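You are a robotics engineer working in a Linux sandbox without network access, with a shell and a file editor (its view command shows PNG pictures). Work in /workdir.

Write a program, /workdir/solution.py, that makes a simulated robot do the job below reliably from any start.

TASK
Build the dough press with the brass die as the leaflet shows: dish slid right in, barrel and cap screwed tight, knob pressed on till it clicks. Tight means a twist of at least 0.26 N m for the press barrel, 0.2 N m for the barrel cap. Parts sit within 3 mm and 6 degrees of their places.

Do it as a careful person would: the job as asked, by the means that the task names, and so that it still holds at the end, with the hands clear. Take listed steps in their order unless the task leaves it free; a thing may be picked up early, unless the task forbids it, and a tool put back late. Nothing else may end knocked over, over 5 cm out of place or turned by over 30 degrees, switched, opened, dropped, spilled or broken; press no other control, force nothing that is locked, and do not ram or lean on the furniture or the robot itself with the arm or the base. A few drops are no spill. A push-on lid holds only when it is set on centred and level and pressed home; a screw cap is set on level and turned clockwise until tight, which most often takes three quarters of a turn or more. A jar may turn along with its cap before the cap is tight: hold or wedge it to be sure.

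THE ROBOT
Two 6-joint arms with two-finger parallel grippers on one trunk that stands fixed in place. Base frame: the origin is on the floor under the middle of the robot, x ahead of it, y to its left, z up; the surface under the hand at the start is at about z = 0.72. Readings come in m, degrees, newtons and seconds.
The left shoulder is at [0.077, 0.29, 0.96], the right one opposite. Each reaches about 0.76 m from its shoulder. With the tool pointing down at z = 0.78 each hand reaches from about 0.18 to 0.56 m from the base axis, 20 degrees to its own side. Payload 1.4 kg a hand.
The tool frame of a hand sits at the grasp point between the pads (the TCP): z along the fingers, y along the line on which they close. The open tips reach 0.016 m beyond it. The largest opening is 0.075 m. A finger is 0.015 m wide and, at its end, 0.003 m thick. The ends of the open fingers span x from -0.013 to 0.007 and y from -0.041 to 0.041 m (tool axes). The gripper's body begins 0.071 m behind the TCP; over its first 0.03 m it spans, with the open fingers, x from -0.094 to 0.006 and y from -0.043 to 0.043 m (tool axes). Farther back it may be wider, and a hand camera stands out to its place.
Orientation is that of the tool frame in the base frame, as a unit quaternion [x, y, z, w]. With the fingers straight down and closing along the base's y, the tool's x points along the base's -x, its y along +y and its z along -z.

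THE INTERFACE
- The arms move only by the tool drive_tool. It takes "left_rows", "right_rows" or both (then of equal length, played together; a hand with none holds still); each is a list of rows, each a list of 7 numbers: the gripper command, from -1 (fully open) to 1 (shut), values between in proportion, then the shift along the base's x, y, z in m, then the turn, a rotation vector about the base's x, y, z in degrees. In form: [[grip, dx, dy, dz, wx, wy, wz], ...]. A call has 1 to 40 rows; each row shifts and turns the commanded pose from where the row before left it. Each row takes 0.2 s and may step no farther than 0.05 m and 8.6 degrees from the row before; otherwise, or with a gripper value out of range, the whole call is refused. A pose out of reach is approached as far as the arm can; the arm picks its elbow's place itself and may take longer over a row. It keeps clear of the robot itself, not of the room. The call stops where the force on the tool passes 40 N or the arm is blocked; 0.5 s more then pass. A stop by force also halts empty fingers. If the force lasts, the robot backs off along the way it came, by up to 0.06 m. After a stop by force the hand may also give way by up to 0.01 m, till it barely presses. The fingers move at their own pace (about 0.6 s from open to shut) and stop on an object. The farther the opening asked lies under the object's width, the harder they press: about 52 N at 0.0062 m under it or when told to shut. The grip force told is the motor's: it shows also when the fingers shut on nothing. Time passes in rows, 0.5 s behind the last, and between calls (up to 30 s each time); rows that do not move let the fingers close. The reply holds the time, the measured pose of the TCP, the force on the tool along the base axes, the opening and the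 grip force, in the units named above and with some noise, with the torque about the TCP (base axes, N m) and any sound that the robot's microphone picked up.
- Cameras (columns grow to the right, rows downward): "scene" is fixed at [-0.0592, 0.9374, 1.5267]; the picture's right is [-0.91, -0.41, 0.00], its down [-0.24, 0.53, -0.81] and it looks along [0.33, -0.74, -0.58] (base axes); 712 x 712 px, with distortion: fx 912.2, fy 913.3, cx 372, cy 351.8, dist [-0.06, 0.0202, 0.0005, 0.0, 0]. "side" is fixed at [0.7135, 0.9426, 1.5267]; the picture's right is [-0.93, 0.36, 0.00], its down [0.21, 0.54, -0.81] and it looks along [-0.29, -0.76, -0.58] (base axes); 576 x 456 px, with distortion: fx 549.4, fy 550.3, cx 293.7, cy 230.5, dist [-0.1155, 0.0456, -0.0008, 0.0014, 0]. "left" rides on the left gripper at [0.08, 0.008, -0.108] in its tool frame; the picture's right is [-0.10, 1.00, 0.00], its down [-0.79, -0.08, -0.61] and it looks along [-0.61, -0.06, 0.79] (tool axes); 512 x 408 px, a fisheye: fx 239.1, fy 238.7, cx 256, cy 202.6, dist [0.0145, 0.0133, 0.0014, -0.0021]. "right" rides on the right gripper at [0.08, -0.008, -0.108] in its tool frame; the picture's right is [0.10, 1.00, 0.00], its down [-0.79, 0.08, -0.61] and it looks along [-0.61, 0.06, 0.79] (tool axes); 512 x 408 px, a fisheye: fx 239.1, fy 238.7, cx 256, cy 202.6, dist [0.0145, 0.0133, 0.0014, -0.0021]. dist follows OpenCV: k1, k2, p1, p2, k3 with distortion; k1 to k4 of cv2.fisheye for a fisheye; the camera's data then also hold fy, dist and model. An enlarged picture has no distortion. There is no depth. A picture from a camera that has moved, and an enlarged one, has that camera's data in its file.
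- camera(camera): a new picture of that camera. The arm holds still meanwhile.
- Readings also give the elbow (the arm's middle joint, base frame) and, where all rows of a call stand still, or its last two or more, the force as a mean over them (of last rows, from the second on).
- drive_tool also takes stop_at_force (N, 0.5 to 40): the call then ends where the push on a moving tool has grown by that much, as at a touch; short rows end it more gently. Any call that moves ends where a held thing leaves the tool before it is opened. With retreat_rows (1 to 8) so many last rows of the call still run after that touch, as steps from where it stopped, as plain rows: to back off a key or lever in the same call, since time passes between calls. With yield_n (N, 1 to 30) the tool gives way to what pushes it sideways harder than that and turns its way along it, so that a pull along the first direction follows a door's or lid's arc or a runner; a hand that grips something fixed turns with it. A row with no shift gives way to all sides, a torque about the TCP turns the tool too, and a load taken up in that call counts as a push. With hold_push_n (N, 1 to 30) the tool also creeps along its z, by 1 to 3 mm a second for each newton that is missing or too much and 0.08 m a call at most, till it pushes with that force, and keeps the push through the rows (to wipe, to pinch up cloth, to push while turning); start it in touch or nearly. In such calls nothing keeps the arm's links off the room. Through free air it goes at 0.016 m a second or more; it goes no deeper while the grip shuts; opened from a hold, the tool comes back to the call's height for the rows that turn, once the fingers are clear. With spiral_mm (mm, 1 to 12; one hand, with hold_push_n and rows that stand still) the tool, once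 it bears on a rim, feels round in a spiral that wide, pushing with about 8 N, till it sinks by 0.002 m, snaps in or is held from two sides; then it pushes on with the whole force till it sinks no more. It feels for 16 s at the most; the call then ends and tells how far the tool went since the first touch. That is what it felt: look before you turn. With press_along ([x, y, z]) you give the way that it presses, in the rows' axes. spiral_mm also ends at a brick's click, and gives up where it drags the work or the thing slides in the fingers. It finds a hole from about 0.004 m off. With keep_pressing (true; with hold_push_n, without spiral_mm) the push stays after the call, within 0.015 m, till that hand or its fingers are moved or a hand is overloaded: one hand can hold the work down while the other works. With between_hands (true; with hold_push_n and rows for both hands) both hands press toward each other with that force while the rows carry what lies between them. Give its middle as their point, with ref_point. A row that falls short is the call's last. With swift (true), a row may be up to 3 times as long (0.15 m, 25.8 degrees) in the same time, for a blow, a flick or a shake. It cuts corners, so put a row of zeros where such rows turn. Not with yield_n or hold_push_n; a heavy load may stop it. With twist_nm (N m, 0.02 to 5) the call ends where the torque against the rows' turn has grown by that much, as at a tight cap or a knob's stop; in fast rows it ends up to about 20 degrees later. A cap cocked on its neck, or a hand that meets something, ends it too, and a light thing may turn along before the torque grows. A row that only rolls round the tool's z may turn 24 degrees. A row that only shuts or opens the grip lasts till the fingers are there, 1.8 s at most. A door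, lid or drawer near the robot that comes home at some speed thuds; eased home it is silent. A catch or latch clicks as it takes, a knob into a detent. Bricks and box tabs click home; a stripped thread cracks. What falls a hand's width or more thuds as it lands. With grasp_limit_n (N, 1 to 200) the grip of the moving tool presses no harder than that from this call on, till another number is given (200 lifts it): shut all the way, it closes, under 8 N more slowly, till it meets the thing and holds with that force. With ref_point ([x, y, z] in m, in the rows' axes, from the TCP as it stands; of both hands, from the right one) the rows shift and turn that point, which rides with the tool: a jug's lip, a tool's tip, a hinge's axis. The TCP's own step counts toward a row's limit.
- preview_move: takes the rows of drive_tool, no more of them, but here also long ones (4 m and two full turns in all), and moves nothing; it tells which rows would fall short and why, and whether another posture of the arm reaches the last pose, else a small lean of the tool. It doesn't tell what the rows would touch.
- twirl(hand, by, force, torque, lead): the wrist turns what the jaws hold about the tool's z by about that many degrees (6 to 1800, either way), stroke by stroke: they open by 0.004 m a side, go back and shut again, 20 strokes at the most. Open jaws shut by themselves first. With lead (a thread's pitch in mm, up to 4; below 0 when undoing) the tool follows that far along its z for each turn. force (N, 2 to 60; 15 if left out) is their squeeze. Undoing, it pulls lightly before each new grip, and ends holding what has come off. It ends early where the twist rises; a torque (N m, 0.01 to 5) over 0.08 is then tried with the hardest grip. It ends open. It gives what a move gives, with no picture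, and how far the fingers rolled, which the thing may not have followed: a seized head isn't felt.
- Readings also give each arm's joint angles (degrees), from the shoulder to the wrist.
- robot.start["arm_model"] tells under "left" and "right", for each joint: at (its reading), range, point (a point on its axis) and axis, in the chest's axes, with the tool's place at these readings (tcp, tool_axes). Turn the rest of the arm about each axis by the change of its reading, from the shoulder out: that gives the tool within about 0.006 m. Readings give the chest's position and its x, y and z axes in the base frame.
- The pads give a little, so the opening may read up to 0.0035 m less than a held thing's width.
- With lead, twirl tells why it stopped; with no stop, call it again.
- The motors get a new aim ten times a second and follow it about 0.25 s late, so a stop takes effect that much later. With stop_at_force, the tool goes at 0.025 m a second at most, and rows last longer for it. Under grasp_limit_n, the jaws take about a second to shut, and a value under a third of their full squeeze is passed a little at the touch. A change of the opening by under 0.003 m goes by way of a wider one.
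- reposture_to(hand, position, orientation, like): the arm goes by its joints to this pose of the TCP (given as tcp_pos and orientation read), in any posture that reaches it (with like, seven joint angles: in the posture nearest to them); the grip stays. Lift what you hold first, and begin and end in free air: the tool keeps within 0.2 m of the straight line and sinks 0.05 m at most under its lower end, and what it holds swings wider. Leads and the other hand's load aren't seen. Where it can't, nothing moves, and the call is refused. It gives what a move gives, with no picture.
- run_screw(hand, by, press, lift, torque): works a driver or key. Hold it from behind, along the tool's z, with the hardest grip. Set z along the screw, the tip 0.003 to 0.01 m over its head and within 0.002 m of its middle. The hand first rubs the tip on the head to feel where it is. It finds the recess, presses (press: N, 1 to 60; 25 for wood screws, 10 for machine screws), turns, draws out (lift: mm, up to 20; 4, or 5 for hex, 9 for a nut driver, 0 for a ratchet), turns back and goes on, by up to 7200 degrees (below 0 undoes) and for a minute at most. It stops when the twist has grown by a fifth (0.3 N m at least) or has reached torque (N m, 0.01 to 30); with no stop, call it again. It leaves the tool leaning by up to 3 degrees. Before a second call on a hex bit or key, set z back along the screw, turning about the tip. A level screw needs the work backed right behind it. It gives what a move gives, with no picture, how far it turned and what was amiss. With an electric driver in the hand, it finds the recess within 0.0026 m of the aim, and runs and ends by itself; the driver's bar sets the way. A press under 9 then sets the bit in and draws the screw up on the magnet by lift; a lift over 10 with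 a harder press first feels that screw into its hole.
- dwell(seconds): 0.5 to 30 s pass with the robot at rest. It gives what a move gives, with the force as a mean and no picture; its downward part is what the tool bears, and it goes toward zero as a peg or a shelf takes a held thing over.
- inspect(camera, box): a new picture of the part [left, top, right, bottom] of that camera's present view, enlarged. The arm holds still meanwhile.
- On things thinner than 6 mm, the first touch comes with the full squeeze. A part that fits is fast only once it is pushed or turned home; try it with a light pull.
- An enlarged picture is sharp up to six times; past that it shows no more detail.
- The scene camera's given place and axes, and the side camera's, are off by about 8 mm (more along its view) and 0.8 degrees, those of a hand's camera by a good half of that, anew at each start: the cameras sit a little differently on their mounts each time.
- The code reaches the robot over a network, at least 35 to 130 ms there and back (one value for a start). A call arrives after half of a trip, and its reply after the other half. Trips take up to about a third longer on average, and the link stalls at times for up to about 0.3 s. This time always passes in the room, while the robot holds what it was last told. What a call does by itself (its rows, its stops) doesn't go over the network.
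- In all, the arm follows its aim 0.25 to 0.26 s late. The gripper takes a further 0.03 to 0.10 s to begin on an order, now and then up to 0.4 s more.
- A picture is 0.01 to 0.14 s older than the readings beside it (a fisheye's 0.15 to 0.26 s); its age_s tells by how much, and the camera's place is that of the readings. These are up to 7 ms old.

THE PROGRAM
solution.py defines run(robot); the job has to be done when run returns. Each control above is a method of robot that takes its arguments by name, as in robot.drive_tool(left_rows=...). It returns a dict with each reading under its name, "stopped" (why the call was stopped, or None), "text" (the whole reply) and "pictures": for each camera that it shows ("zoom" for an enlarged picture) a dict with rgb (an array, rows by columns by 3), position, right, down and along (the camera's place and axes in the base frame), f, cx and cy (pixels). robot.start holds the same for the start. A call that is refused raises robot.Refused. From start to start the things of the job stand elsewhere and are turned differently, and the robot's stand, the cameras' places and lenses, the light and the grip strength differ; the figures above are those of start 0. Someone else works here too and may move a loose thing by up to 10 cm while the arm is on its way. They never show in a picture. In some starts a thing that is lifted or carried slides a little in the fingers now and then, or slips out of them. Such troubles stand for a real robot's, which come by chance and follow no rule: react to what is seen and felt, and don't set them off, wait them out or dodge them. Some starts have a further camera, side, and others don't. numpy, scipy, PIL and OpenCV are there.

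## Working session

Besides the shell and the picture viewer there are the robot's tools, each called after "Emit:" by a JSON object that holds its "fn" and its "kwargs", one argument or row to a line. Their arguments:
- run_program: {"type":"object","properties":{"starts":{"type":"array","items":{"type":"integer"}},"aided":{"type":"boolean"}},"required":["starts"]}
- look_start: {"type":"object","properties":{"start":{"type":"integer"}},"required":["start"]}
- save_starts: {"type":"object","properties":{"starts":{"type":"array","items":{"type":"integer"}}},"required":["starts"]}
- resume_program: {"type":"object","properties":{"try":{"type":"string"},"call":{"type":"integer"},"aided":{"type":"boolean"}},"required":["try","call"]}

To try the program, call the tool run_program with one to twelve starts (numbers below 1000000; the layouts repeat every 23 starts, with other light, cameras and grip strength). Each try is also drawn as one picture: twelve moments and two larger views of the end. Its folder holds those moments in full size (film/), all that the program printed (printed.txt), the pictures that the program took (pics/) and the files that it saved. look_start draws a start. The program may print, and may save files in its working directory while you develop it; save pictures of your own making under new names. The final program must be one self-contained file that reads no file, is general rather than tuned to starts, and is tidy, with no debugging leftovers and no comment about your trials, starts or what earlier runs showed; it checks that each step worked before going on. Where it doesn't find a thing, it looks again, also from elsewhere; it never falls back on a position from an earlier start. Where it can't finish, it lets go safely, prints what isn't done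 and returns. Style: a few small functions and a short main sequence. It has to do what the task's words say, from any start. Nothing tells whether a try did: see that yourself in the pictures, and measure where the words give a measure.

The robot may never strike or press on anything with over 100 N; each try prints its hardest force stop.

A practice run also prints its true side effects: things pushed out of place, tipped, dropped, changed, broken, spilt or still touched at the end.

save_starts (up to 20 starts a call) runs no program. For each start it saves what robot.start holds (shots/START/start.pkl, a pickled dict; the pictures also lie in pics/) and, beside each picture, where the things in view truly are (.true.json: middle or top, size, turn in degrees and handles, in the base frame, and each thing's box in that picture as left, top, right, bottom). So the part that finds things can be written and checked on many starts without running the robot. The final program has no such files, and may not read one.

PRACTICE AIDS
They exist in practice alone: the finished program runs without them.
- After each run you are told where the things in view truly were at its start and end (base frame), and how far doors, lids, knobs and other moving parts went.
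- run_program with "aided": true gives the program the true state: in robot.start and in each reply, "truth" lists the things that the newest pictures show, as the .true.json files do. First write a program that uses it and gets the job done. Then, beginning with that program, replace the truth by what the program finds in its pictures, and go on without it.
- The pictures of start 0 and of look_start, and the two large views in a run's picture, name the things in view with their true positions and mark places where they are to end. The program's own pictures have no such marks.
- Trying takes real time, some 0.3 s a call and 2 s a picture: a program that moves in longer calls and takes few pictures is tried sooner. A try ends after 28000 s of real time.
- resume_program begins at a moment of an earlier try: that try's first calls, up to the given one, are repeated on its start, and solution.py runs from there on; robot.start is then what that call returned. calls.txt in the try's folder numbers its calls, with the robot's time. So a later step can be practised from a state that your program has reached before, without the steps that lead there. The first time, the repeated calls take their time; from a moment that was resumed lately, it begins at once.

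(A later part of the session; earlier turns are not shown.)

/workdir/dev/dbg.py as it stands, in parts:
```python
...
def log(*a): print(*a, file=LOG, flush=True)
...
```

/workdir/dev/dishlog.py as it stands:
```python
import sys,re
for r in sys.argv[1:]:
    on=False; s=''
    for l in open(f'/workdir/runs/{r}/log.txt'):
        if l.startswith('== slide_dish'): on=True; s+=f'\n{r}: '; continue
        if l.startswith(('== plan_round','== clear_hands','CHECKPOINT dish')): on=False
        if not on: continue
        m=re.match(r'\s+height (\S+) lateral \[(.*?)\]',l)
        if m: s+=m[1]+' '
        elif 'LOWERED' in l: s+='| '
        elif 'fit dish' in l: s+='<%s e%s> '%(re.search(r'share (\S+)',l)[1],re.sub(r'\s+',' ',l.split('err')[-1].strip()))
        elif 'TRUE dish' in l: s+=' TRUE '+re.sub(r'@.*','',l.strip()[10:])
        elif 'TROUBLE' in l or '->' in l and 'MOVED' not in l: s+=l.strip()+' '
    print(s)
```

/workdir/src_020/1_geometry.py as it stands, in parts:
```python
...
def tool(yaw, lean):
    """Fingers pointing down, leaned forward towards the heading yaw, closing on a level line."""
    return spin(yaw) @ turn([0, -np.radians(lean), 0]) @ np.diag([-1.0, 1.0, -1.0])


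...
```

Emit:
{"fn": "run_program", "kwargs": {
  "starts": [23,25,26,28,30,31,32,33,35,37,38,39],
  "aided": true
}}

```text
start 23: the program ran to its end; ended at 854 s after 458 calls; force stops 0; side effects: none; picture: runs/022_start23/film.png
truly, at the start (base frame, m): press stand middle [0.41, 0.062, 0.762], turned -89.0 degrees; catch dish middle [0.378, -0.179, 0.729], turned -71.0 degrees; stick die middle [0.332, 0.186, 0.726], turned -84.0 degrees; press gasket middle [0.314, 0.278, 0.734], turned -88.0 degrees; press plunger middle [0.485, -0.315, 0.787], turned 14.0 degrees; press barrel middle [0.429, 0.187, 0.774], turned 23.0 degrees; barrel cap middle [0.339, -0.072, 0.728], turned 1.0 degrees; palm knob middle [0.447, 0.324, 0.732], turned 130.0 degrees; gasket rest middle [0.314, 0.278, 0.726], turned -88.0 degrees; noodle die middle [0.34, 0.345, 0.726], turned -90.0 degrees; leaflet middle [0.659, 0.001, 0.853], turned -99.0 degrees; blue tray left inner wall middle [0.42, -0.388, 0.721], turned to 0.0 degrees (shut 90.0, open 0.0)
truly, at the end (base frame, m): press stand middle [0.41, 0.063, 0.762], turned -89.0 degrees; catch dish middle [0.396, 0.063, 0.741], turned -89.0 degrees; stick die middle [0.415, 0.062, 0.808], turned -106.0 degrees; press gasket middle [0.415, 0.063, 0.807], turned -138.0 degrees; press plunger middle [0.415, 0.063, 0.881], turned 63.0 degrees; press barrel middle [0.415, 0.063, 0.85], turned -5.0 degrees; barrel cap middle [0.415, 0.063, 0.902], turned 19.0 degrees; palm knob middle [0.415, 0.063, 0.951], turned 93.0 degrees; noodle die middle [0.34, 0.345, 0.726], turned -90.0 degrees; blue tray left front ear middle [0.331, -0.441, 0.721], turned to 0.0 degrees (shut 90.0, open 0.0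); gasket rest middle [0.314, 0.278, 0.726], turned -88.0 degrees; blue tray left inner wall middle [0.42, -0.388, 0.721], turned to 0.0 degrees (shut 90.0, open 0.0); blue tray left wall top middle [0.42, -0.415, 0.721], turned to 0.0 degrees (shut 90.0, open 0.0); blue tray left outer wall middle [0.42, -0.443, 0.721], turned to 0.0 degrees (shut 90.0, open 0.0); blue tray front wall middle [0.329, -0.57, 0.721], turned to 0.0 degrees (shut 90.0, open 0.0); blue tray middle [0.42, -0.57, 0.721], turned -90.0 degrees
truly, parts that move: blue tray left inner wall turns from 90 (shut) to 0 (open) degrees: 0 at the start, 0 to 0 on the way, 0 at the end; blue tray left front ear turns from 90 (shut) to 0 (open) degrees: 0 at the start, 0 to 0 on the way, 0 at the end; blue tray left wall top turns from 90 (shut) to 0 (open) degrees: 0 at the start, 0 to 0 on the way, 0 at the end; blue tray left outer wall turns from 90 (shut) to 0 (open) degrees: 0 at the start, 0 to 0 on the way, 0 at the end; blue tray front wall turns from 90 (shut) to 0 (open) degrees: 0 at the start, 0 to 0 on the way, 0 at the end; blue tray left back ear turns from 90 (shut) to 0 (open) degrees: 0 at the start, 0 to 0 on the way, 0 at the end; blue tray back wall turns from 90 (shut) to 0 (open) degrees: 0 at the start, 0 to 0 on the way, 0 at the end

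start 25: the program ran to its end; ended at 884 s after 500 calls; force stops 0; side effects: none; picture: runs/022_start25/film.png
truly, at the start (base frame, m): press stand middle [0.421, 0.004, 0.762], turned -103.0 degrees; catch dish middle [0.415, -0.295, 0.729], turned -90.0 degrees; stick die middle [0.366, 0.129, 0.726], turned -14.0 degrees; press gasket middle [0.352, 0.224, 0.734], turned -79.0 degrees; press plunger middle [0.425, -0.168, 0.787], turned -36.0 degrees; press barrel middle [0.447, 0.144, 0.774], turned -151.0 degrees; barrel cap middle [0.33, -0.192, 0.728], turned 126.0 degrees; palm knob middle [0.493, 0.277, 0.732], turned -153.0 degrees; noodle die middle [0.34, 0.295, 0.726], turned -90.0 degrees; leaflet middle [0.625, -0.079, 0.853], turned -90.0 degrees; gasket rest middle [0.352, 0.224, 0.726], turned -79.0 degrees; blue tray left inner wall middle [0.42, -0.438, 0.721], turned to 0.0 degrees (shut 90.0, open 0.0); blue tray left wall top middle [0.42, -0.465, 0.721], turned to 0.0 degrees (shut 90.0, open 0.0); blue tray left front ear middle [0.331, -0.491, 0.721], turned to 0.0 degrees (shut 90.0, open 0.0); egg middle [0.707, -0.153, 1.076], turned 17.0 degrees; side plate middle [0.715, -0.15, 1.06], turned 90.0 degrees
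truly, at the end (base frame, m): press stand middle [0.421, 0.004, 0.762], turned -103.0 degrees; catch dish middle [0.408, 0.008, 0.741], turned 77.0 degrees; stick die middle [0.426, 0.003, 0.808], turned -64.0 degrees; press gasket middle [0.426, 0.003, 0.807], turned -125.0 degrees; press plunger middle [0.425, 0.003, 0.881], turned -17.0 degrees; press barrel middle [0.426, 0.003, 0.85], turned -179.0 degrees; barrel cap middle [0.426, 0.003, 0.902], turned 142.0 degrees; palm knob middle [0.425, 0.003, 0.951], turned 170.0 degrees; noodle die middle [0.34, 0.295, 0.726], turned -90.0 degrees; blue tray left front ear middle [0.331, -0.491, 0.721], turned to 0.0 degrees (shut 90.0, open 0.0); blue tray left inner wall middle [0.42, -0.438, 0.721], turned to 0.0 degrees (shut 90.0, open 0.0); gasket rest middle [0.352, 0.224, 0.726], turned -79.0 degrees; blue tray left wall top middle [0.42, -0.465, 0.721], turned to 0.0 degrees (shut 90.0, open 0.0); blue tray left outer wall middle [0.42, -0.493, 0.721], turned to 0.0 degrees (shut 90.0, open 0.0); blue tray front wall middle [0.329, -0.62, 0.721], turned to 0.0 degrees (shut 90.0, open 0.0); blue tray left back ear middle [0.509, -0.491, 0.721], turned to 0.0 degrees (shut 90.0, open 0.0)
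truly, parts that move: blue tray left inner wall turns from 90 (shut) to 0 (open) degrees: 0 at the start, 0 to 0 on the way, 0 at the end; blue tray left wall top turns from 90 (shut) to 0 (open) degrees: 0 at the start, 0 to 0 on the way, 0 at the end; blue tray left front ear turns from 90 (shut) to 0 (open) degrees: 0 at the start, 0 to 0 on the way, 0 at the end; blue tray left outer wall turns from 90 (shut) to 0 (open) degrees: 0 at the start, 0 to 0 on the way, 0 at the end; blue tray front wall turns from 90 (shut) to 0 (open) degrees: 0 at the start, 0 to 0 on the way, 0 at the end; blue tray left back ear turns from 90 (shut) to 0 (open) degrees: 0 at the start, 0 to 0 on the way, 0 at the end

start 26: the program ran to its end; ended at 904 s after 529 calls; force stops 0; side effects: none; picture: runs/022_start26/film.png
truly, at the start (base frame, m): press stand middle [0.457, 0.019, 0.762], turned 4.0 degrees; catch dish middle [0.376, -0.319, 0.729], turned -55.0 degrees; stick die middle [0.325, 0.117, 0.726], turned 149.0 degrees; press gasket middle [0.327, 0.21, 0.734], turned -56.0 degrees; press plunger middle [0.338, 0.024, 0.787], turned 117.0 degrees; press barrel middle [0.491, 0.171, 0.774], turned 72.0 degrees; barrel cap middle [0.395, -0.127, 0.728], turned 7.0 degrees; palm knob middle [0.448, 0.277, 0.732], turned 71.0 degrees; gasket rest middle [0.327, 0.21, 0.726], turned -56.0 degrees; noodle die middle [0.34, 0.295, 0.726], turned -90.0 degrees; leaflet middle [0.671, -0.06, 0.853], turned -84.0 degrees
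truly, at the end (base frame, m): press stand middle [0.457, 0.019, 0.762], turned 4.0 degrees; catch dish middle [0.459, 0.006, 0.741], turned 4.0 degrees; stick die middle [0.457, 0.024, 0.808], turned 148.0 degrees; press gasket middle [0.457, 0.024, 0.807], turned -112.0 degrees; press plunger middle [0.457, 0.024, 0.881], turned 127.0 degrees; press barrel middle [0.457, 0.024, 0.85], turned 43.0 degrees; barrel cap middle [0.457, 0.024, 0.902], turned 17.0 degrees; palm knob middle [0.457, 0.024, 0.951], turned 42.0 degrees; noodle die middle [0.34, 0.295, 0.726], turned -90.0 degrees; blue tray left front ear middle [0.331, -0.491, 0.721], turned to 0.0 degrees (shut 90.0, open 0.0); blue tray left inner wall middle [0.42, -0.438, 0.721], turned to 0.0 degrees (shut 90.0, open 0.0); blue tray left wall top middle [0.42, -0.465, 0.721], turned to 0.0 degrees (shut 90.0, open 0.0); blue tray left outer wall middle [0.42, -0.492, 0.721], turned to 0.0 degrees (shut 90.0, open 0.0); gasket rest middle [0.327, 0.21, 0.726], turned -56.0 degrees; blue tray front wall middle [0.33, -0.62, 0.721], turned to 0.0 degrees (shut 90.0, open 0.0); blue tray left back ear middle [0.51, -0.491, 0.721], turned to 0.0 degrees (shut 90.0, open 0.0)
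truly, parts that move: blue tray left front ear turns from 90 (shut) to 0 (open) degrees: 0 at the start, 0 to 0 on the way, 0 at the end; blue tray left inner wall turns from 90 (shut) to 0 (open) degrees: 0 at the start, 0 to 0 on the way, 0 at the end; blue tray left wall top turns from 90 (shut) to 0 (open) degrees: 0 at the start, 0 to 0 on the way, 0 at the end; blue tray left outer wall turns from 90 (shut) to 0 (open) degrees: 0 at the start, 0 to 0 on the way, 0 at the end; blue tray front wall turns from 90 (shut) to 0 (open) degrees: 0 at the start, 0 to 0 on the way, 0 at the end; blue tray left back ear turns from 90 (shut) to 0 (open) degrees: 0 at the start, 0 to 0 on the way, 0 at the end

start 28: the program ran to its end; ended at 1101 s after 653 calls; force stops 0; side effects: none; picture: runs/022_start28/film.png
truly, at the start (base frame, m): press stand middle [0.489, -0.097, 0.762], turned -91.0 degrees; catch dish middle [0.484, -0.36, 0.729], turned -60.0 degrees; stick die middle [0.405, 0.02, 0.726], turned -66.0 degrees; press gasket middle [0.385, 0.12, 0.734], turned -123.0 degrees; press plunger middle [0.516, -0.246, 0.787], turned 171.0 degrees; press barrel middle [0.512, 0.037, 0.774], turned 46.0 degrees; barrel cap middle [0.43, -0.217, 0.728], turned -60.0 degrees; palm knob middle [0.529, 0.213, 0.732], turned 111.0 degrees; gasket rest middle [0.385, 0.12, 0.726], turned -123.0 degrees; noodle die middle [0.39, 0.195, 0.726], turned -90.0 degrees; blue tray left inner wall middle [0.47, -0.538, 0.721], turned to 0.0 degrees (shut 90.0, open 0.0); blue tray left front ear middle [0.381, -0.591, 0.721], turned to 0.0 degrees (shut 90.0, open 0.0)
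truly, at the end (base frame, m): press stand middle [0.489, -0.097, 0.762], turned -92.0 degrees; catch dish middle [0.475, -0.097, 0.741], turned 89.0 degrees; stick die middle [0.494, -0.098, 0.808], turned -74.0 degrees; press gasket middle [0.494, -0.098, 0.807], turned -137.0 degrees; press plunger middle [0.493, -0.097, 0.881], turned -170.0 degrees; press barrel middle [0.494, -0.098, 0.85], turned 24.0 degrees; barrel cap middle [0.494, -0.098, 0.902], turned -50.0 degrees; palm knob middle [0.493, -0.097, 0.951], turned 90.0 degrees; noodle die middle [0.39, 0.195, 0.726], turned -90.0 degrees; blue tray left front ear middle [0.381, -0.591, 0.721], turned to 0.0 degrees (shut 90.0, open 0.0); blue tray left inner wall middle [0.47, -0.538, 0.721], turned to 0.0 degrees (shut 90.0, open 0.0); blue tray left wall top middle [0.47, -0.565, 0.721], turned to 0.0 degrees (shut 90.0, open 0.0); blue tray left outer wall middle [0.47, -0.593, 0.721], turned to 0.0 degrees (shut 90.0, open 0.0); gasket rest middle [0.385, 0.12, 0.726], turned -123.0 degrees; blue tray front wall middle [0.379, -0.72, 0.721], turned to 0.0 degrees (shut 90.0, open 0.0); blue tray left back ear middle [0.559, -0.591, 0.721], turned to 0.0 degrees (shut 90.0, open 0.0)
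truly, parts that move: blue tray left inner wall turns from 90 (shut) to 0 (open) degrees: 0 at the start, 0 to 0 on the way, 0 at the end; blue tray left front ear turns from 90 (shut) to 0 (open) degrees: 0 at the start, 0 to 0 on the way, 0 at the end; blue tray left wall top turns from 90 (shut) to 0 (open) degrees: 0 at the start, 0 to 0 on the way, 0 at the end; blue tray left outer wall turns from 90 (shut) to 0 (open) degrees: 0 at the start, 0 to 0 on the way, 0 at the end; blue tray left back ear turns from 90 (shut) to 0 (open) degrees: 0 at the start, 0 to 0 on the way, 0 at the end; blue tray front wall turns from 90 (shut) to 0 (open) degrees: 0 at the start, 0 to 0 on the way, 0 at the end

start 30: the program ran to its end; ended at 855 s after 489 calls; force stops 0; side effects: none; picture: runs/022_start30/film.png
truly, at the start (base frame, m): press stand middle [0.46, -0.03, 0.762], turned -90.0 degrees; catch dish middle [0.453, -0.332, 0.729], turned -18.0 degrees; stick die middle [0.382, 0.084, 0.726], turned -154.0 degrees; press gasket middle [0.417, 0.167, 0.734], turned -94.0 degrees; press plunger middle [0.477, -0.175, 0.787], turned 45.0 degrees; press barrel middle [0.458, 0.089, 0.774], turned 102.0 degrees; barrel cap middle [0.374, -0.175, 0.728], turned 31.0 degrees; palm knob middle [0.564, 0.195, 0.732], turned 109.0 degrees; noodle die middle [0.39, 0.245, 0.726], turned -90.0 degrees; gasket rest middle [0.417, 0.167, 0.726], turned -94.0 degrees
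truly, at the end (base frame, m): press stand middle [0.46, -0.03, 0.762], turned -90.0 degrees; catch dish middle [0.447, -0.029, 0.741], turned 90.0 degrees; stick die middle [0.465, -0.03, 0.808], turned 160.0 degrees; press gasket middle [0.465, -0.03, 0.807], turned -135.0 degrees; press plunger middle [0.465, -0.03, 0.881], turned 54.0 degrees; press barrel middle [0.465, -0.03, 0.85], turned 79.0 degrees; barrel cap middle [0.465, -0.03, 0.902], turned 42.0 degrees; palm knob middle [0.465, -0.03, 0.951], turned 81.0 degrees; noodle die middle [0.39, 0.245, 0.726], turned -90.0 degrees; blue tray left front ear middle [0.381, -0.541, 0.721], turned to 0.0 degrees (shut 90.0, open 0.0); blue tray left inner wall middle [0.47, -0.488, 0.721], turned to 0.0 degrees (shut 90.0, open 0.0); blue tray left wall top middle [0.47, -0.515, 0.721], turned to 0.0 degrees (shut 90.0, open 0.0); blue tray left outer wall middle [0.47, -0.543, 0.721], turned to 0.0 degrees (shut 90.0, open 0.0); gasket rest middle [0.417, 0.167, 0.726], turned -94.0 degrees; blue tray front wall middle [0.379, -0.67, 0.721], turned to 0.0 degrees (shut 90.0, open 0.0); blue tray left back ear middle [0.559, -0.541, 0.721], turned to 0.0 degrees (shut 90.0, open 0.0)
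truly, parts that move: blue tray left front ear turns from 90 (shut) to 0 (open) degrees: 0 at the start, 0 to 0 on the way, 0 at the end; blue tray left inner wall turns from 90 (shut) to 0 (open) degrees: 0 at the start, 0 to 0 on the way, 0 at the end; blue tray left wall top turns from 90 (shut) to 0 (open) degrees: 0 at the start, 0 to 0 on the way, 0 at the end; blue tray left outer wall turns from 90 (shut) to 0 (open) degrees: 0 at the start, 0 to 0 on the way, 0 at the end; blue tray front wall turns from 90 (shut) to 0 (open) degrees: 0 at the start, 0 to 0 on the way, 0 at the end; blue tray left back ear turns from 90 (shut) to 0 (open) degrees: 0 at the start, 0 to 0 on the way, 0 at the end

start 31: the program ran to its end; ended at 897 s after 504 calls; force stops 0; side effects: none; picture: runs/022_start31/film.png
truly, at the start (base frame, m): press stand middle [0.486, 0.084, 0.762], turned -89.0 degrees; catch dish middle [0.479, -0.241, 0.729], turned -127.0 degrees; stick die middle [0.443, 0.239, 0.726], turned -174.0 degrees; press gasket middle [0.429, 0.308, 0.734], turned -100.0 degrees; press plunger middle [0.515, -0.053, 0.787], turned 18.0 degrees; press barrel middle [0.521, 0.233, 0.774], turned 54.0 degrees; barrel cap middle [0.427, -0.071, 0.728], turned -91.0 degrees; palm knob middle [0.619, 0.305, 0.732], turned 61.0 degrees; noodle die middle [0.44, 0.395, 0.726], turned -90.0 degrees; gasket rest middle [0.429, 0.308, 0.726], turned -100.0 degrees
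truly, at the end (base frame, m): press stand middle [0.486, 0.084, 0.762], turned -89.0 degrees; catch dish middle [0.473, 0.084, 0.741], turned -89.0 degrees; stick die middle [0.491, 0.084, 0.808], turned 168.0 degrees; press gasket middle [0.491, 0.084, 0.807], turned -118.0 degrees; press plunger middle [0.492, 0.084, 0.881], turned 22.0 degrees; press barrel middle [0.491, 0.084, 0.85], turned 25.0 degrees; barrel cap middle [0.491, 0.084, 0.902], turned -73.0 degrees; palm knob middle [0.492, 0.084, 0.951], turned 34.0 degrees; noodle die middle [0.44, 0.395, 0.726], turned -90.0 degrees; gasket rest middle [0.429, 0.308, 0.726], turned -100.0 degrees; blue tray left front ear middle [0.431, -0.391, 0.721], turned to 0.0 degrees (shut 90.0, open 0.0); blue tray front wall middle [0.43, -0.52, 0.721], turned to 0.0 degrees (shut 90.0, open 0.0); blue tray left outer wall middle [0.52, -0.392, 0.721], turned to 0.0 degrees (shut 90.0, open 0.0); blue tray left wall top middle [0.52, -0.365, 0.721], turned to 0.0 degrees (shut 90.0, open 0.0); blue tray left inner wall middle [0.52, -0.338, 0.721], turned to 0.0 degrees (shut 90.0, open 0.0); blue tray middle [0.52, -0.52, 0.721], turned -90.0 degrees
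truly, parts that move: blue tray left front ear turns from 90 (shut) to 0 (open) degrees: 0 at the start, 0 to 0 on the way, 0 at the end; blue tray front wall turns from 90 (shut) to 0 (open) degrees: 0 at the start, 0 to 0 on the way, 0 at the end; blue tray left outer wall turns from 90 (shut) to 0 (open) degrees: 0 at the start, 0 to 0 on the way, 0 at the end; blue tray left wall top turns from 90 (shut) to 0 (open) degrees: 0 at the start, 0 to 0 on the way, 0 at the end; blue tray left inner wall turns from 90 (shut) to 0 (open) degrees: 0 at the start, 0 to 0 on the way, 0 at the end; blue tray right front ear turns from 90 (shut) to 0 (open) degrees: 0 at the start, 0 to 0 on the way, 0 at the end; blue tray left back ear turns from 90 (shut) to 0 (open) degrees: 0 at the start, 0 to 0 on the way, 0 at the end

start 32: the program ran to its end; ended at 916 s after 524 calls; force stops 0; side effects: none; picture: runs/022_start32/film.png
truly, at the start (base frame, m): press stand middle [0.434, -0.054, 0.762], turned -89.0 degrees; catch dish middle [0.374, -0.307, 0.729], turned -99.0 degrees; stick die middle [0.291, -0.024, 0.726], turned 5.0 degrees; press gasket middle [0.321, 0.168, 0.734], turned -76.0 degrees; press plunger middle [0.499, -0.332, 0.787], turned 75.0 degrees; press barrel middle [0.436, 0.08, 0.774], turned 4.0 degrees; barrel cap middle [0.464, -0.205, 0.728], turned -124.0 degrees; palm knob middle [0.436, 0.224, 0.732], turned 155.0 degrees; gasket rest middle [0.321, 0.168, 0.726], turned -76.0 degrees; noodle die middle [0.34, 0.245, 0.726], turned -90.0 degrees; blue tray left inner wall middle [0.42, -0.488, 0.721], turned to 0.0 degrees (shut 90.0, open 0.0); blue tray left front ear middle [0.331, -0.541, 0.721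], turned to 0.0 degrees (shut 90.0, open 0.0); blue tray left wall top middle [0.42, -0.515, 0.721], turned to 0.0 degrees (shut 90.0, open 0.0); blue tray left outer wall middle [0.42, -0.543, 0.721], turned to 0.0 degrees (shut 90.0, open 0.0); leaflet middle [0.661, -0.107, 0.853], turned -88.0 degrees; egg middle [0.707, -0.203, 1.076], turned 17.0 degrees
truly, at the end (base frame, m): press stand middle [0.434, -0.053, 0.762], turned -89.0 degrees; catch dish middle [0.42, -0.053, 0.741], turned -89.0 degrees; stick die middle [0.438, -0.053, 0.808], turned -12.0 degrees; press gasket middle [0.439, -0.053, 0.807], turned -132.0 degrees; press plunger middle [0.439, -0.053, 0.881], turned 111.0 degrees; press barrel middle [0.439, -0.053, 0.85], turned -20.0 degrees; barrel cap middle [0.439, -0.053, 0.902], turned -106.0 degrees; palm knob middle [0.439, -0.053, 0.951], turned 124.0 degrees; noodle die middle [0.34, 0.245, 0.726], turned -90.0 degrees; blue tray left front ear middle [0.331, -0.541, 0.721], turned to 0.0 degrees (shut 90.0, open 0.0); blue tray left inner wall middle [0.42, -0.488, 0.721], turned to 0.0 degrees (shut 90.0, open 0.0); blue tray left wall top middle [0.42, -0.515, 0.721], turned to 0.0 degrees (shut 90.0, open 0.0); blue tray left outer wall middle [0.42, -0.543, 0.721], turned to 0.0 degrees (shut 90.0, open 0.0); gasket rest middle [0.321, 0.168, 0.726], turned -76.0 degrees; blue tray left back ear middle [0.509, -0.541, 0.721], turned to 0.0 degrees (shut 90.0, open 0.0); blue tray front wall middle [0.329, -0.67, 0.721], turned to 0.0 degrees (shut 90.0, open 0.0)
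truly, parts that move: blue tray left inner wall turns from 90 (shut) to 0 (open) degrees: 0 at the start, 0 to 0 on the way, 0 at the end; blue tray left front ear turns from 90 (shut) to 0 (open) degrees: 0 at the start, 0 to 0 on the way, 0 at the end; blue tray left wall top turns from 90 (shut) to 0 (open) degrees: 0 at the start, 0 to 0 on the way, 0 at the end; blue tray left outer wall turns from 90 (shut) to 0 (open) degrees: 0 at the start, 0 to 0 on the way, 0 at the end; blue tray left back ear turns from 90 (shut) to 0 (open) degrees: 0 at the start, 0 to 0 on the way, 0 at the end; blue tray front wall turns from 90 (shut) to 0 (open) degrees: 0 at the start, 0 to 0 on the way, 0 at the end

start 33: the program ran to its end; ended at 875 s after 481 calls; force stops 0; side effects: none; picture: runs/022_start33/film.png
truly, at the start (base frame, m): press stand middle [0.494, 0.066, 0.762], turned -85.0 degrees; catch dish middle [0.487, -0.209, 0.729], turned 9.0 degrees; stick die middle [0.432, 0.196, 0.726], turned 22.0 degrees; press gasket middle [0.447, 0.272, 0.734], turned -81.0 degrees; press plunger middle [0.529, -0.073, 0.787], turned -117.0 degrees; press barrel middle [0.57, 0.209, 0.774], turned -96.0 degrees; barrel cap middle [0.423, -0.095, 0.728], turned -177.0 degrees; palm knob middle [0.546, 0.33, 0.732], turned 32.0 degrees; gasket rest middle [0.447, 0.272, 0.726], turned -81.0 degrees; noodle die middle [0.44, 0.345, 0.726], turned -90.0 degrees; blue tray left front ear middle [0.431, -0.441, 0.721], turned to 0.0 degrees (shut 90.0, open 0.0); blue tray front wall middle [0.43, -0.57, 0.721], turned to 0.0 degrees (shut 90.0, open 0.0); blue tray left outer wall middle [0.52, -0.442, 0.721], turned to 0.0 degrees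 (shut 90.0, open 0.0); blue tray left wall top middle [0.52, -0.415, 0.721], turned to 0.0 degrees (shut 90.0, open 0.0); blue tray left inner wall middle [0.52, -0.388, 0.721], turned to 0.0 degrees (shut 90.0, open 0.0); blue tray middle [0.52, -0.57, 0.721], turned -90.0 degrees
truly, at the end (base frame, m): press stand middle [0.494, 0.066, 0.762], turned -85.0 degrees; catch dish middle [0.48, 0.064, 0.741], turned 95.0 degrees; stick die middle [0.499, 0.066, 0.808], turned 9.0 degrees; press gasket middle [0.499, 0.066, 0.807], turned -115.0 degrees; press plunger middle [0.499, 0.066, 0.881], turned -108.0 degrees; press barrel middle [0.499, 0.066, 0.85], turned -125.0 degrees; barrel cap middle [0.499, 0.066, 0.902], turned -159.0 degrees; palm knob middle [0.499, 0.066, 0.951], turned 0.0 degrees; noodle die middle [0.44, 0.345, 0.726], turned -90.0 degrees; blue tray left front ear middle [0.431, -0.441, 0.721], turned to 0.0 degrees (shut 90.0, open 0.0); gasket rest middle [0.447, 0.272, 0.726], turned -81.0 degrees; blue tray left inner wall middle [0.52, -0.388, 0.721], turned to 0.0 degrees (shut 90.0, open 0.0); blue tray front wall middle [0.43, -0.57, 0.721], turned to 0.0 degrees (shut 90.0, open 0.0); blue tray left wall top middle [0.52, -0.415, 0.721], turned to 0.0 degrees (shut 90.0, open 0.0); blue tray left outer wall middle [0.52, -0.442, 0.721], turned to 0.0 degrees (shut 90.0, open 0.0); blue tray middle [0.52, -0.57, 0.721], turned -90.0 degrees
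truly, parts that move: blue tray left front ear turns from 90 (shut) to 0 (open) degrees: 0 at the start, 0 to 0 on the way, 0 at the end; blue tray front wall turns from 90 (shut) to 0 (open) degrees: 0 at the start, 0 to 0 on the way, 0 at the end; blue tray left outer wall turns from 90 (shut) to 0 (open) degrees: 0 at the start, 0 to 0 on the way, 0 at the end; blue tray left wall top turns from 90 (shut) to 0 (open) degrees: 0 at the start, 0 to 0 on the way, 0 at the end; blue tray left inner wall turns from 90 (shut) to 0 (open) degrees: 0 at the start, 0 to 0 on the way, 0 at the end; blue tray left back ear turns from 90 (shut) to 0 (open) degrees: 0 at the start, 0 to 0 on the way, 0 at the end

start 35: the program ran to its end; ended at 857 s after 477 calls; force stops 0; side effects: none; picture: runs/022_start35/film.png
truly, at the start (base frame, m): press stand middle [0.341, 0.048, 0.762], turned -83.0 degrees; catch dish middle [0.402, -0.254, 0.729], turned -115.0 degrees; stick die middle [0.282, 0.166, 0.726], turned 161.0 degrees; press gasket middle [0.32, 0.284, 0.734], turned -92.0 degrees; press plunger middle [0.374, -0.102, 0.787], turned -23.0 degrees; press barrel middle [0.434, 0.229, 0.774], turned 120.0 degrees; barrel cap middle [0.294, -0.087, 0.728], turned -32.0 degrees; palm knob middle [0.524, 0.36, 0.732], turned 18.0 degrees; gasket rest middle [0.32, 0.284, 0.726], turned -92.0 degrees; noodle die middle [0.29, 0.345, 0.726], turned -90.0 degrees; egg middle [0.657, -0.102, 1.076], turned 17.0 degrees; side plate middle [0.665, -0.1, 1.06], turned 90.0 degrees; blue tray left inner wall middle [0.37, -0.388, 0.721], turned to 0.0 degrees (shut 90.0, open 0.0); trivet middle [0.68, 0.27, 1.059], turned 90.0 degrees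; blue tray left wall top middle [0.37, -0.415, 0.721], turned to 0.0 degrees (shut 90.0, open 0.0); blue tray left front ear middle [0.281, -0.441, 0.721], turned to 0.0 degrees (shut 90.0, open 0.0)
truly, at the end (base frame, m): press stand middle [0.341, 0.048, 0.762], turned -83.0 degrees; catch dish middle [0.328, 0.046, 0.741], turned -83.0 degrees; stick die middle [0.346, 0.048, 0.808], turned 159.0 degrees; press gasket middle [0.346, 0.049, 0.807], turned -129.0 degrees; press plunger middle [0.347, 0.048, 0.881], turned -9.0 degrees; press barrel middle [0.346, 0.048, 0.85], turned 75.0 degrees; barrel cap middle [0.346, 0.048, 0.902], turned -43.0 degrees; palm knob middle [0.347, 0.048, 0.951], turned -29.0 degrees; noodle die middle [0.29, 0.345, 0.726], turned -90.0 degrees; blue tray left front ear middle [0.281, -0.441, 0.721], turned to 0.0 degrees (shut 90.0, open 0.0); blue tray left inner wall middle [0.37, -0.388, 0.721], turned to 0.0 degrees (shut 90.0, open 0.0); blue tray left wall top middle [0.37, -0.415, 0.721], turned to 0.0 degrees (shut 90.0, open 0.0); gasket rest middle [0.32, 0.284, 0.726], turned -92.0 degrees; blue tray left outer wall middle [0.37, -0.442, 0.721], turned to 0.0 degrees (shut 90.0, open 0.0); blue tray left back ear middle [0.459, -0.441, 0.721], turned to 0.0 degrees (shut 90.0, open 0.0); blue tray front wall middle [0.28, -0.57, 0.721], turned to 0.0 degrees (shut 90.0, open 0.0)
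truly, parts that move: blue tray left inner wall turns from 90 (shut) to 0 (open) degrees: 0 at the start, 0 to 0 on the way, 0 at the end; blue tray left wall top turns from 90 (shut) to 0 (open) degrees: 0 at the start, 0 to 0 on the way, 0 at the end; blue tray left front ear turns from 90 (shut) to 0 (open) degrees: 0 at the start, 0 to 0 on the way, 0 at the end; blue tray left outer wall turns from 90 (shut) to 0 (open) degrees: 0 at the start, 0 to 0 on the way, 0 at the end; blue tray left back ear turns from 90 (shut) to 0 (open) degrees: 0 at the start, 0 to 0 on the way, 0 at the end; blue tray front wall turns from 90 (shut) to 0 (open) degrees: 0 at the start, 0 to 0 on the way, 0 at the end

start 37: the program ran to its end; ended at 931 s after 526 calls; force stops 0; side effects: none; picture: runs/022_start37/film.png
truly, at the start (base frame, m): press stand middle [0.522, 0.0, 0.762], turned -82.0 degrees; catch dish middle [0.478, -0.321, 0.729], turned -71.0 degrees; stick die middle [0.445, 0.148, 0.726], turned 126.0 degrees; press gasket middle [0.511, 0.252, 0.734], turned -92.0 degrees; press plunger middle [0.533, -0.13, 0.787], turned 85.0 degrees; press barrel middle [0.579, 0.124, 0.774], turned -9.0 degrees; barrel cap middle [0.41, -0.167, 0.728], turned 73.0 degrees; palm knob middle [0.58, 0.238, 0.732], turned -176.0 degrees; noodle die middle [0.44, 0.295, 0.726], turned -90.0 degrees; gasket rest middle [0.511, 0.252, 0.726], turned -92.0 degrees; blue tray left inner wall middle [0.52, -0.438, 0.721], turned to 0.0 degrees (shut 90.0, open 0.0); blue tray left front ear middle [0.431, -0.491, 0.721], turned to 0.0 degrees (shut 90.0, open 0.0)
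truly, at the end (base frame, m): press stand middle [0.519, 0.002, 0.762], turned -85.0 degrees; catch dish middle [0.506, 0.002, 0.741], turned 95.0 degrees; stick die middle [0.525, 0.002, 0.808], turned 111.0 degrees; press gasket middle [0.525, 0.003, 0.807], turned -123.0 degrees; press plunger middle [0.524, 0.003, 0.881], turned 99.0 degrees; press barrel middle [0.524, 0.003, 0.85], turned -40.0 degrees; barrel cap middle [0.524, 0.003, 0.902], turned 85.0 degrees; palm knob middle [0.524, 0.003, 0.951], turned 158.0 degrees; blue tray left front ear middle [0.431, -0.491, 0.721], turned to 0.0 degrees (shut 90.0, open 0.0); noodle die middle [0.44, 0.295, 0.726], turned -90.0 degrees; blue tray left inner wall middle [0.52, -0.438, 0.721], turned to 0.0 degrees (shut 90.0, open 0.0); blue tray left wall top middle [0.52, -0.465, 0.721], turned to 0.0 degrees (shut 90.0, open 0.0); blue tray left outer wall middle [0.52, -0.493, 0.721], turned to 0.0 degrees (shut 90.0, open 0.0); gasket rest middle [0.511, 0.252, 0.726], turned -92.0 degrees; blue tray front wall middle [0.429, -0.62, 0.721], turned to 0.0 degrees (shut 90.0, open 0.0); blue tray middle [0.52, -0.62, 0.721], turned -90.0 degrees
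truly, parts that move: blue tray left inner wall turns from 90 (shut) to 0 (open) degrees: 0 at the start, 0 to 0 on the way, 0 at the end; blue tray left front ear turns from 90 (shut) to 0 (open) degrees: 0 at the start, 0 to 0 on the way, 0 at the end; blue tray left wall top turns from 90 (shut) to 0 (open) degrees: 0 at the start, 0 to 0 on the way, 0 at the end; blue tray left outer wall turns from 90 (shut) to 0 (open) degrees: 0 at the start, 0 to 0 on the way, 0 at the end; blue tray front wall turns from 90 (shut) to 0 (open) degrees: 0 at the start, 0 to 0 on the way, 0 at the end; blue tray left back ear turns from 90 (shut) to 0 (open) degrees: 0 at the start, 0 to 0 on the way, 0 at the end; blue tray back wall turns from 90 (shut) to 0 (open) degrees: 0 at the start, 0 to 0 on the way, 0 at the end

start 38: the program ran to its end; ended at 821 s after 475 calls; force stops 0; side effects: dp plunger on the floor; picture: runs/022_start38/film.png
truly, at the start (base frame, m): press stand middle [0.519, 0.038, 0.762], turned -82.0 degrees; catch dish middle [0.505, -0.226, 0.729], turned 71.0 degrees; stick die middle [0.446, 0.15, 0.726], turned 175.0 degrees; press gasket middle [0.478, 0.259, 0.734], turned -104.0 degrees; press plunger middle [0.507, -0.094, 0.787], turned 51.0 degrees; press barrel middle [0.57, 0.201, 0.774], turned 164.0 degrees; barrel cap middle [0.424, -0.115, 0.728], turned 10.0 degrees; palm knob middle [0.545, 0.328, 0.732], turned -93.0 degrees; noodle die middle [0.44, 0.345, 0.726], turned -90.0 degrees; gasket rest middle [0.478, 0.259, 0.726], turned -104.0 degrees; blue tray left front ear middle [0.431, -0.441, 0.721], turned to 0.0 degrees (shut 90.0, open 0.0); blue tray left inner wall middle [0.52, -0.388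, 0.721], turned to 0.0 degrees (shut 90.0, open 0.0); blue tray left wall top middle [0.52, -0.415, 0.721], turned to 0.0 degrees (shut 90.0, open 0.0)
truly, at the end (base frame, m): press stand middle [0.519, 0.038, 0.762], turned -82.0 degrees; catch dish middle [0.505, 0.037, 0.741], turned 97.0 degrees; stick die middle [0.524, 0.039, 0.808], turned 165.0 degrees; press plunger middle [0.409, 0.007, 0.012], turned -85.0 degrees; press barrel middle [0.524, 0.039, 0.85], turned 135.0 degrees; barrel cap middle [0.424, -0.115, 0.728], turned 10.0 degrees; palm knob middle [0.545, 0.328, 0.732], turned -93.0 degrees; trivet middle [0.83, 0.27, 1.059], turned 90.0 degrees; gasket rest middle [0.478, 0.259, 0.726], turned -104.0 degrees; leaflet middle [0.779, 0.024, 0.853], turned -86.0 degrees; blue tray left front ear middle [0.431, -0.441, 0.721], turned to 0.0 degrees (shut 90.0, open 0.0); noodle die middle [0.44, 0.345, 0.726], turned -90.0 degrees; blue tray front wall middle [0.429, -0.57, 0.721], turned to 0.0 degrees (shut 90.0, open 0.0); blue tray left inner wall middle [0.52, -0.388, 0.721], turned to 0.0 degrees (shut 90.0, open 0.0); blue tray left wall top middle [0.52, -0.415, 0.721], turned to 0.0 degrees (shut 90.0, open 0.0); blue tray left outer wall middle [0.52, -0.443, 0.721], turned to 0.0 degrees (shut 90.0, open 0.0)
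truly, parts that move: blue tray left front ear turns from 90 (shut) to 0 (open) degrees: 0 at the start, 0 to 0 on the way, 0 at the end; blue tray left inner wall turns from 90 (shut) to 0 (open) degrees: 0 at the start, 0 to 0 on the way, 0 at the end; blue tray left wall top turns from 90 (shut) to 0 (open) degrees: 0 at the start, 0 to 0 on the way, 0 at the end; blue tray front wall turns from 90 (shut) to 0 (open) degrees: 0 at the start, 0 to 0 on the way, 0 at the end; blue tray left outer wall turns from 90 (shut) to 0 (open) degrees: 0 at the start, 0 to 0 on the way, 0 at the end; blue tray left back ear turns from 90 (shut) to 0 (open) degrees: 0 at the start, 0 to 0 on the way, 0 at the end
Stopped: the plunger is not between the fingers. Not fitted: plunger, cap, knob.

start 39: the program ran to its end; ended at 960 s after 513 calls; force stops 0; side effects: none; picture: runs/022_start39/film.png
truly, at the start (base frame, m): press stand middle [0.495, -0.001, 0.762], turned -94.0 degrees; catch dish middle [0.465, -0.284, 0.729], turned 26.0 degrees; stick die middle [0.433, 0.115, 0.726], turned 91.0 degrees; press gasket middle [0.417, 0.188, 0.734], turned -94.0 degrees; press plunger middle [0.529, -0.129, 0.787], turned -83.0 degrees; press barrel middle [0.547, 0.128, 0.774], turned -27.0 degrees; barrel cap middle [0.445, -0.161, 0.728], turned -5.0 degrees; palm knob middle [0.531, 0.255, 0.732], turned -54.0 degrees; gasket rest middle [0.417, 0.188, 0.726], turned -94.0 degrees; noodle die middle [0.44, 0.295, 0.726], turned -90.0 degrees
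truly, at the end (base frame, m): press stand middle [0.496, 0.008, 0.762], turned -103.0 degrees; catch dish middle [0.482, 0.011, 0.741], turned 77.0 degrees; stick die middle [0.501, 0.007, 0.808], turned 76.0 degrees; press gasket middle [0.501, 0.006, 0.807], turned -130.0 degrees; press plunger middle [0.5, 0.007, 0.881], turned -70.0 degrees; press barrel middle [0.5, 0.006, 0.85], turned -53.0 degrees; barrel cap middle [0.5, 0.006, 0.902], turned -4.0 degrees; palm knob middle [0.5, 0.007, 0.951], turned -82.0 degrees; noodle die middle [0.44, 0.295, 0.726], turned -90.0 degrees; blue tray left front ear middle [0.431, -0.491, 0.721], turned to 0.0 degrees (shut 90.0, open 0.0); gasket rest middle [0.417, 0.188, 0.726], turned -94.0 degrees; blue tray left inner wall middle [0.52, -0.438, 0.721], turned to 0.0 degrees (shut 90.0, open 0.0); blue tray left wall top middle [0.52, -0.465, 0.721], turned to 0.0 degrees (shut 90.0, open 0.0); blue tray left outer wall middle [0.52, -0.492, 0.721], turned to 0.0 degrees (shut 90.0, open 0.0); blue tray front wall middle [0.43, -0.62, 0.721], turned to 0.0 degrees (shut 90.0, open 0.0); blue tray middle [0.52, -0.62, 0.721], turned -90.0 degrees
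truly, parts that move: blue tray left front ear turns from 90 (shut) to 0 (open) degrees: 0 at the start, 0 to 0 on the way, 0 at the end; blue tray left inner wall turns from 90 (shut) to 0 (open) degrees: 0 at the start, 0 to 0 on the way, 0 at the end; blue tray left wall top turns from 90 (shut) to 0 (open) degrees: 0 at the start, 0 to 0 on the way, 0 at the end; blue tray left outer wall turns from 90 (shut) to 0 (open) degrees: 0 at the start, 0 to 0 on the way, 0 at the end; blue tray front wall turns from 90 (shut) to 0 (open) degrees: 0 at the start, 0 to 0 on the way, 0 at the end; blue tray left back ear turns from 90 (shut) to 0 (open) degrees: 0 at the start, 0 to 0 on the way, 0 at the end
```

```bash
cd /workdir; cat > dev/tr.sh <<'E'
#!/bin/bash
for d in /workdir/runs/$1_start*; do echo -n "${d##*start}: "; grep -E "TROUBLE|Traceback|== set_down|== plan_toppled|SLID|MOVED|left the tool" $d/log.txt | sed 's/^\(#[0-9]*\).*stopped in row \([0-9]*\).*left the tool.*/\1 SLIPOUT row \2/; s/TROUBLE the /T:/; s/is not between the fingers/notbetween/; s/is not where it was/gone/; s/== //; s/  */ /g; s/^ //; s/\[ /[/g; s/\. / /g; s/, /,/g' | uniq -c | sed 's/^ *1 //; s/^ *//' | tr '\n' ';' | cut -c1-${2:-600}; echo; done
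E
chmod +x dev/tr.sh; dev/tr.sh 022; python3 dev/dishlog.py 022_start{23,25,26,28,30,31,32,33,35,37,38,39} | grep -v '^$' | sed 's/<[^>]*>//g; s/TRUE.*yaw//; s/  */ /g' | cut -c1-250
```

```text
23: SLID dish [3 -0 -3 1 0 1.];

25: 
26: SLID dish [3 1 -3 -1 -0 -1.];

28: MOVED dish [0.461,-0.097,0.741] 88.0 @ 109 -> [0.456,-0.098,0.741] 89.0 tilt 0 @ 110;T:dish does not lie in its place;SLID dish [4 -0 5 -0 3 -0.];SLID dish [4 0 -3 -1 6 0.];T:dish does not go between the rails;set_down;

30: MOVED plunger [0.477,-0.175,0.787] 45.0 @ 57 -> [0.483,-0.175,0.787] 38.0 tilt 0 @ 58;

31: MOVED plunger [0.515,-0.053,0.787] 18.0 @ 64 -> [0.529,-0.049,0.787] 12.0 tilt 0 @ 65;T:plunger has been moved;

32: SLID dish [1 0 -4 0 -0 0.];MOVED gasket [0.438,-0.053,0.809] -132.0 @ 227 -> [0.438,-0.053,0.807] -132.0 tilt 0 @ 228;

33: MOVED plunger [0.529,-0.073,0.787] -117.0 @ 56 -> [0.534,-0.072,0.787] -118.0 tilt 0 @ 57;

35: MOVED plunger [0.374,-0.102,0.787] -23.0 @ 85 -> [0.385,-0.098,0.787] -27.0 tilt 0 @ 86;

37: MOVED stand [0.521,0.001,0.762] -83.0 @ 304 -> [0.52,0.003,0.762] -85.0 tilt 0 @ 305;

38: MOVED plunger [0.507,-0.094,0.787] 51.0 @ 55 -> [0.482,-0.012,0.745] 16.0 tilt 85 @ 56;SLID dish [1 0 -4 -1 -1 0.];MOVED plunger [0.485,-0.011,0.745] 20.0 @ 65 -> [0.485,-0.01,0.745] 17.0 tilt 91 @ 66;MOVED plunger [0.489,-0.008,0.745] 9.0 @ 76 -> [0.485,0.003,0.744] -20.0 tilt 96 @ 77;MOVED plunger [0.487,0.004,0.744] -109.0 @ 89 -> [0.484,0.004,0.744] 0.0 tilt 96 @ 90;T:dish does not go between the rails;MOVED plunger [0.482,0.002,0.744] 12.0 @ 99 -> [0.491,-0.035,0.743] 20.0 tilt 87 @ 100;set_down;MOVED plunger [0.491,-0.035,0.743] 20.0 @ 100 -> [0.471,-0.066,0.743] 4.0 tilt 87 @ 101;MOVED 

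39: MOVED barrel [0.547,0.128,0.774] -27.0 @ 169 -> [0.625,0.123,0.774] -15.0 tilt 0 @ 170;T:barrel gone;MOVED stand [0.495,0.001,0.762] -96.0 @ 293 -> [0.496,0.003,0.762] -98.0 tilt 0 @ 294;SLID cap [2 -0 10 0 -0 -0.];MOVED stand [0.496,0.006,0.762] -101.0 @ 479 -> [0.496,0.008,0.762] -103.0 tilt 0 @ 480;

022_start23: 13.2 9.9 8.1 6.4 6.4 6.2 6.1 6.5 | 3.5 1.4 1.2 1.0 1.0 0.8 1.2 | 2.0 1.9 1.6 2.0 | 16.1 14.7 14.4 13.6 8.8 4.7 1.6 1.4 1.4 1.1 0.7 1.5 | -88.0 tilt 0 [0.732, 0.75] -> 0.6 
022_start25: 13.9 8.8 6.5 6.4 6.2 6.1 6.6 | 5.2 1.3 0.4 0.4 0.5 0.3 0.9 | 1.8 1.5 1.2 1.4 | 16.4 15.5 12.7 9.3 3.3 0.0 -2.4 -2.7 -3.0 -3.2 -3.0 -2.5 | 77.0 tilt 0 [0.732, 0.75] -> 1.8 
022_start26: 14.8 14.4 10.1 6.2 5.9 5.9 5.7 6.2 | 8.5 8.1 6.7 4.5 3.1 1.6 0.3 -1.4 -1.4 -1.9 -1.9 -2.3 | 1.3 0.9 0.6 0.9 | 17.1 15.7 10.8 6.3 2.7 -1.6 -2.5 -2.5 -2.7 -2.7 -1.8 | 4.0 tilt 0 [0.732, 0.75] -> 0.5 
022_start28: 16.5 12.8 9.2 7.0 6.6 6.4 5.9 6.4 | 8.0 8.0 6.6 6.1 5.1 4.8 4.0 -2.1 -3.3 -3.2 -3.4 -3.4 | 3.2 2.1 2.0 2.5 2.6 | 14.6 14.1 14.0 13.8 13.8 14.0 | 88.0 tilt 1 [0.732, 0.751] -> inf TROUBLE the dish does not lie in its place 
022_start28: 15.0 13.3 11.6 8.7 3.3 -1.5 -5.5 -7.3 -7.5 -7.8 -8.8 -9.4 -9.7 -9.6 | 6.6 6.7 1.8 -1.7 -8.8 -8.8 -8.8 -8.5 -8.3 -8.3 | TROUBLE the dish does not go between the rails 
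022_start28: 13.7 9.7 7.8 7.7 7.6 7.4 7.6 | 6.8 5.3 0.9 0.5 0.5 0.4 0.0 0.7 | 2.7 2.3 1.9 2.3 | 16.4 15.9 15.2 14.5 8.4 5.7 1.4 -0.4 -0.5 -0.6 -0.7 -0.9 -0.6 | 89.0 tilt 0 [0.732, 0.75] -> -0.1 
022_start30: 13.4 8.7 7.5 7.3 7.3 7.7 | 6.3 2.3 1.5 1.1 0.7 0.5 1.6 | 2.6 2.3 2.1 2.2 | 16.5 16.1 15.2 12.7 9.1 5.5 0.5 -0.4 -0.6 -0.6 -0.6 -0.3 | 90.0 tilt 1 [0.732, 0.751] -> 0.7 
022_start31: 17.0 16.6 13.1 9.2 7.3 7.3 8.4 7.6 | 10.1 8.1 4.0 0.5 -2.3 -2.6 -3.1 -3.4 -3.6 -3.5 | 3.0 3.0 2.7 2.8 | 15.4 12.7 8.7 5.2 1.2 -0.9 -2.0 -2.3 -2.5 -2.8 -2.2 | -89.0 tilt 0 [0.732, 0.75] -> 1.0 
022_start32: 13.3 9.1 8.3 8.3 8.3 8.7 | 6.2 2.8 1.9 1.8 1.4 1.0 2.3 | 3.8 3.6 2.9 3.1 | 16.4 16.0 15.8 13.9 7.8 1.3 1.2 1.1 0.8 0.8 1.2 | -89.0 tilt 0 [0.732, 0.75] -> 0.9 
022_start33: 15.3 13.2 11.3 7.8 6.6 6.9 6.2 4.9 3.7 4.7 | 13.0 12.8 12.7 12.4 8.7 5.1 3.6 0.0 -0.2 -0.7 -0.6 -0.8 -0.7 | 1.1 1.0 0.8 1.0 | 16.8 16.6 14.9 11.1 7.6 3.4 -1.0 -1.1 -1.1 -1.2 -1.5 -1.2 | 95.0 tilt 3 [0.732, 0.754] -> 0.8 
022_start35: 12.2 9.0 7.4 7.0 6.8 6.5 7.0 | 5.7 2.1 0.9 0.7 0.3 0.7 1.3 | 2.5 1.8 1.4 0.9 1.4 | 16.3 15.3 15.2 13.9 9.1 5.3 5.2 -1.1 -1.3 -1.4 -1.5 -1.7 -1.2 | -83.0 tilt 0 [0.732, 0.75] -> -0.7 
022_start37: 12.8 9.3 5.3 5.5 5.3 4.8 5.5 | 5.3 3.1 0.6 0.3 0.0 -0.1 -0.2 0.4 | 1.0 0.5 0.1 0.6 | 16.9 16.4 15.0 11.0 7.6 4.2 0.4 0.1 -0.2 -0.3 -0.2 0.1 | 99.0 tilt 0 [0.732, 0.75] -> 2.0 
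022_start38: 23.2 23.2 23.4 23.4 23.0 | 15.2 13.5 11.8 11.0 10.9 10.0 9.1 8.8 7.8 6.7 6.0 | TROUBLE the dish does not go between the rails 
022_start38: 14.2 14.3 14.0 13.7 14.2 | 8.7 8.4 7.7 7.2 6.2 5.6 3.5 3.1 2.2 1.5 -8.6 | 7.3 4.6 3.5 3.6 3.6 | 12.4 10.2 9.1 7.3 1.5 -0.4 -0.5 -0.4 -0.5 -0.4 | 98.0 tilt 5 [0.732, 0.757] -> 0.7 
022_start39: 12.0 9.7 6.3 6.1 5.9 5.9 6.4 | 6.2 1.9 1.4 1.1 0.9 0.8 2.2 | 2.2 1.9 1.5 1.9 | 16.4 16.1 15.5 13.7 8.3 6.5 3.0 -0.5 -0.7 -1.2 -1.3 -1.5 -1.7 | 86.0 tilt 0 [0.732, 0.75] -> 1.0 
```

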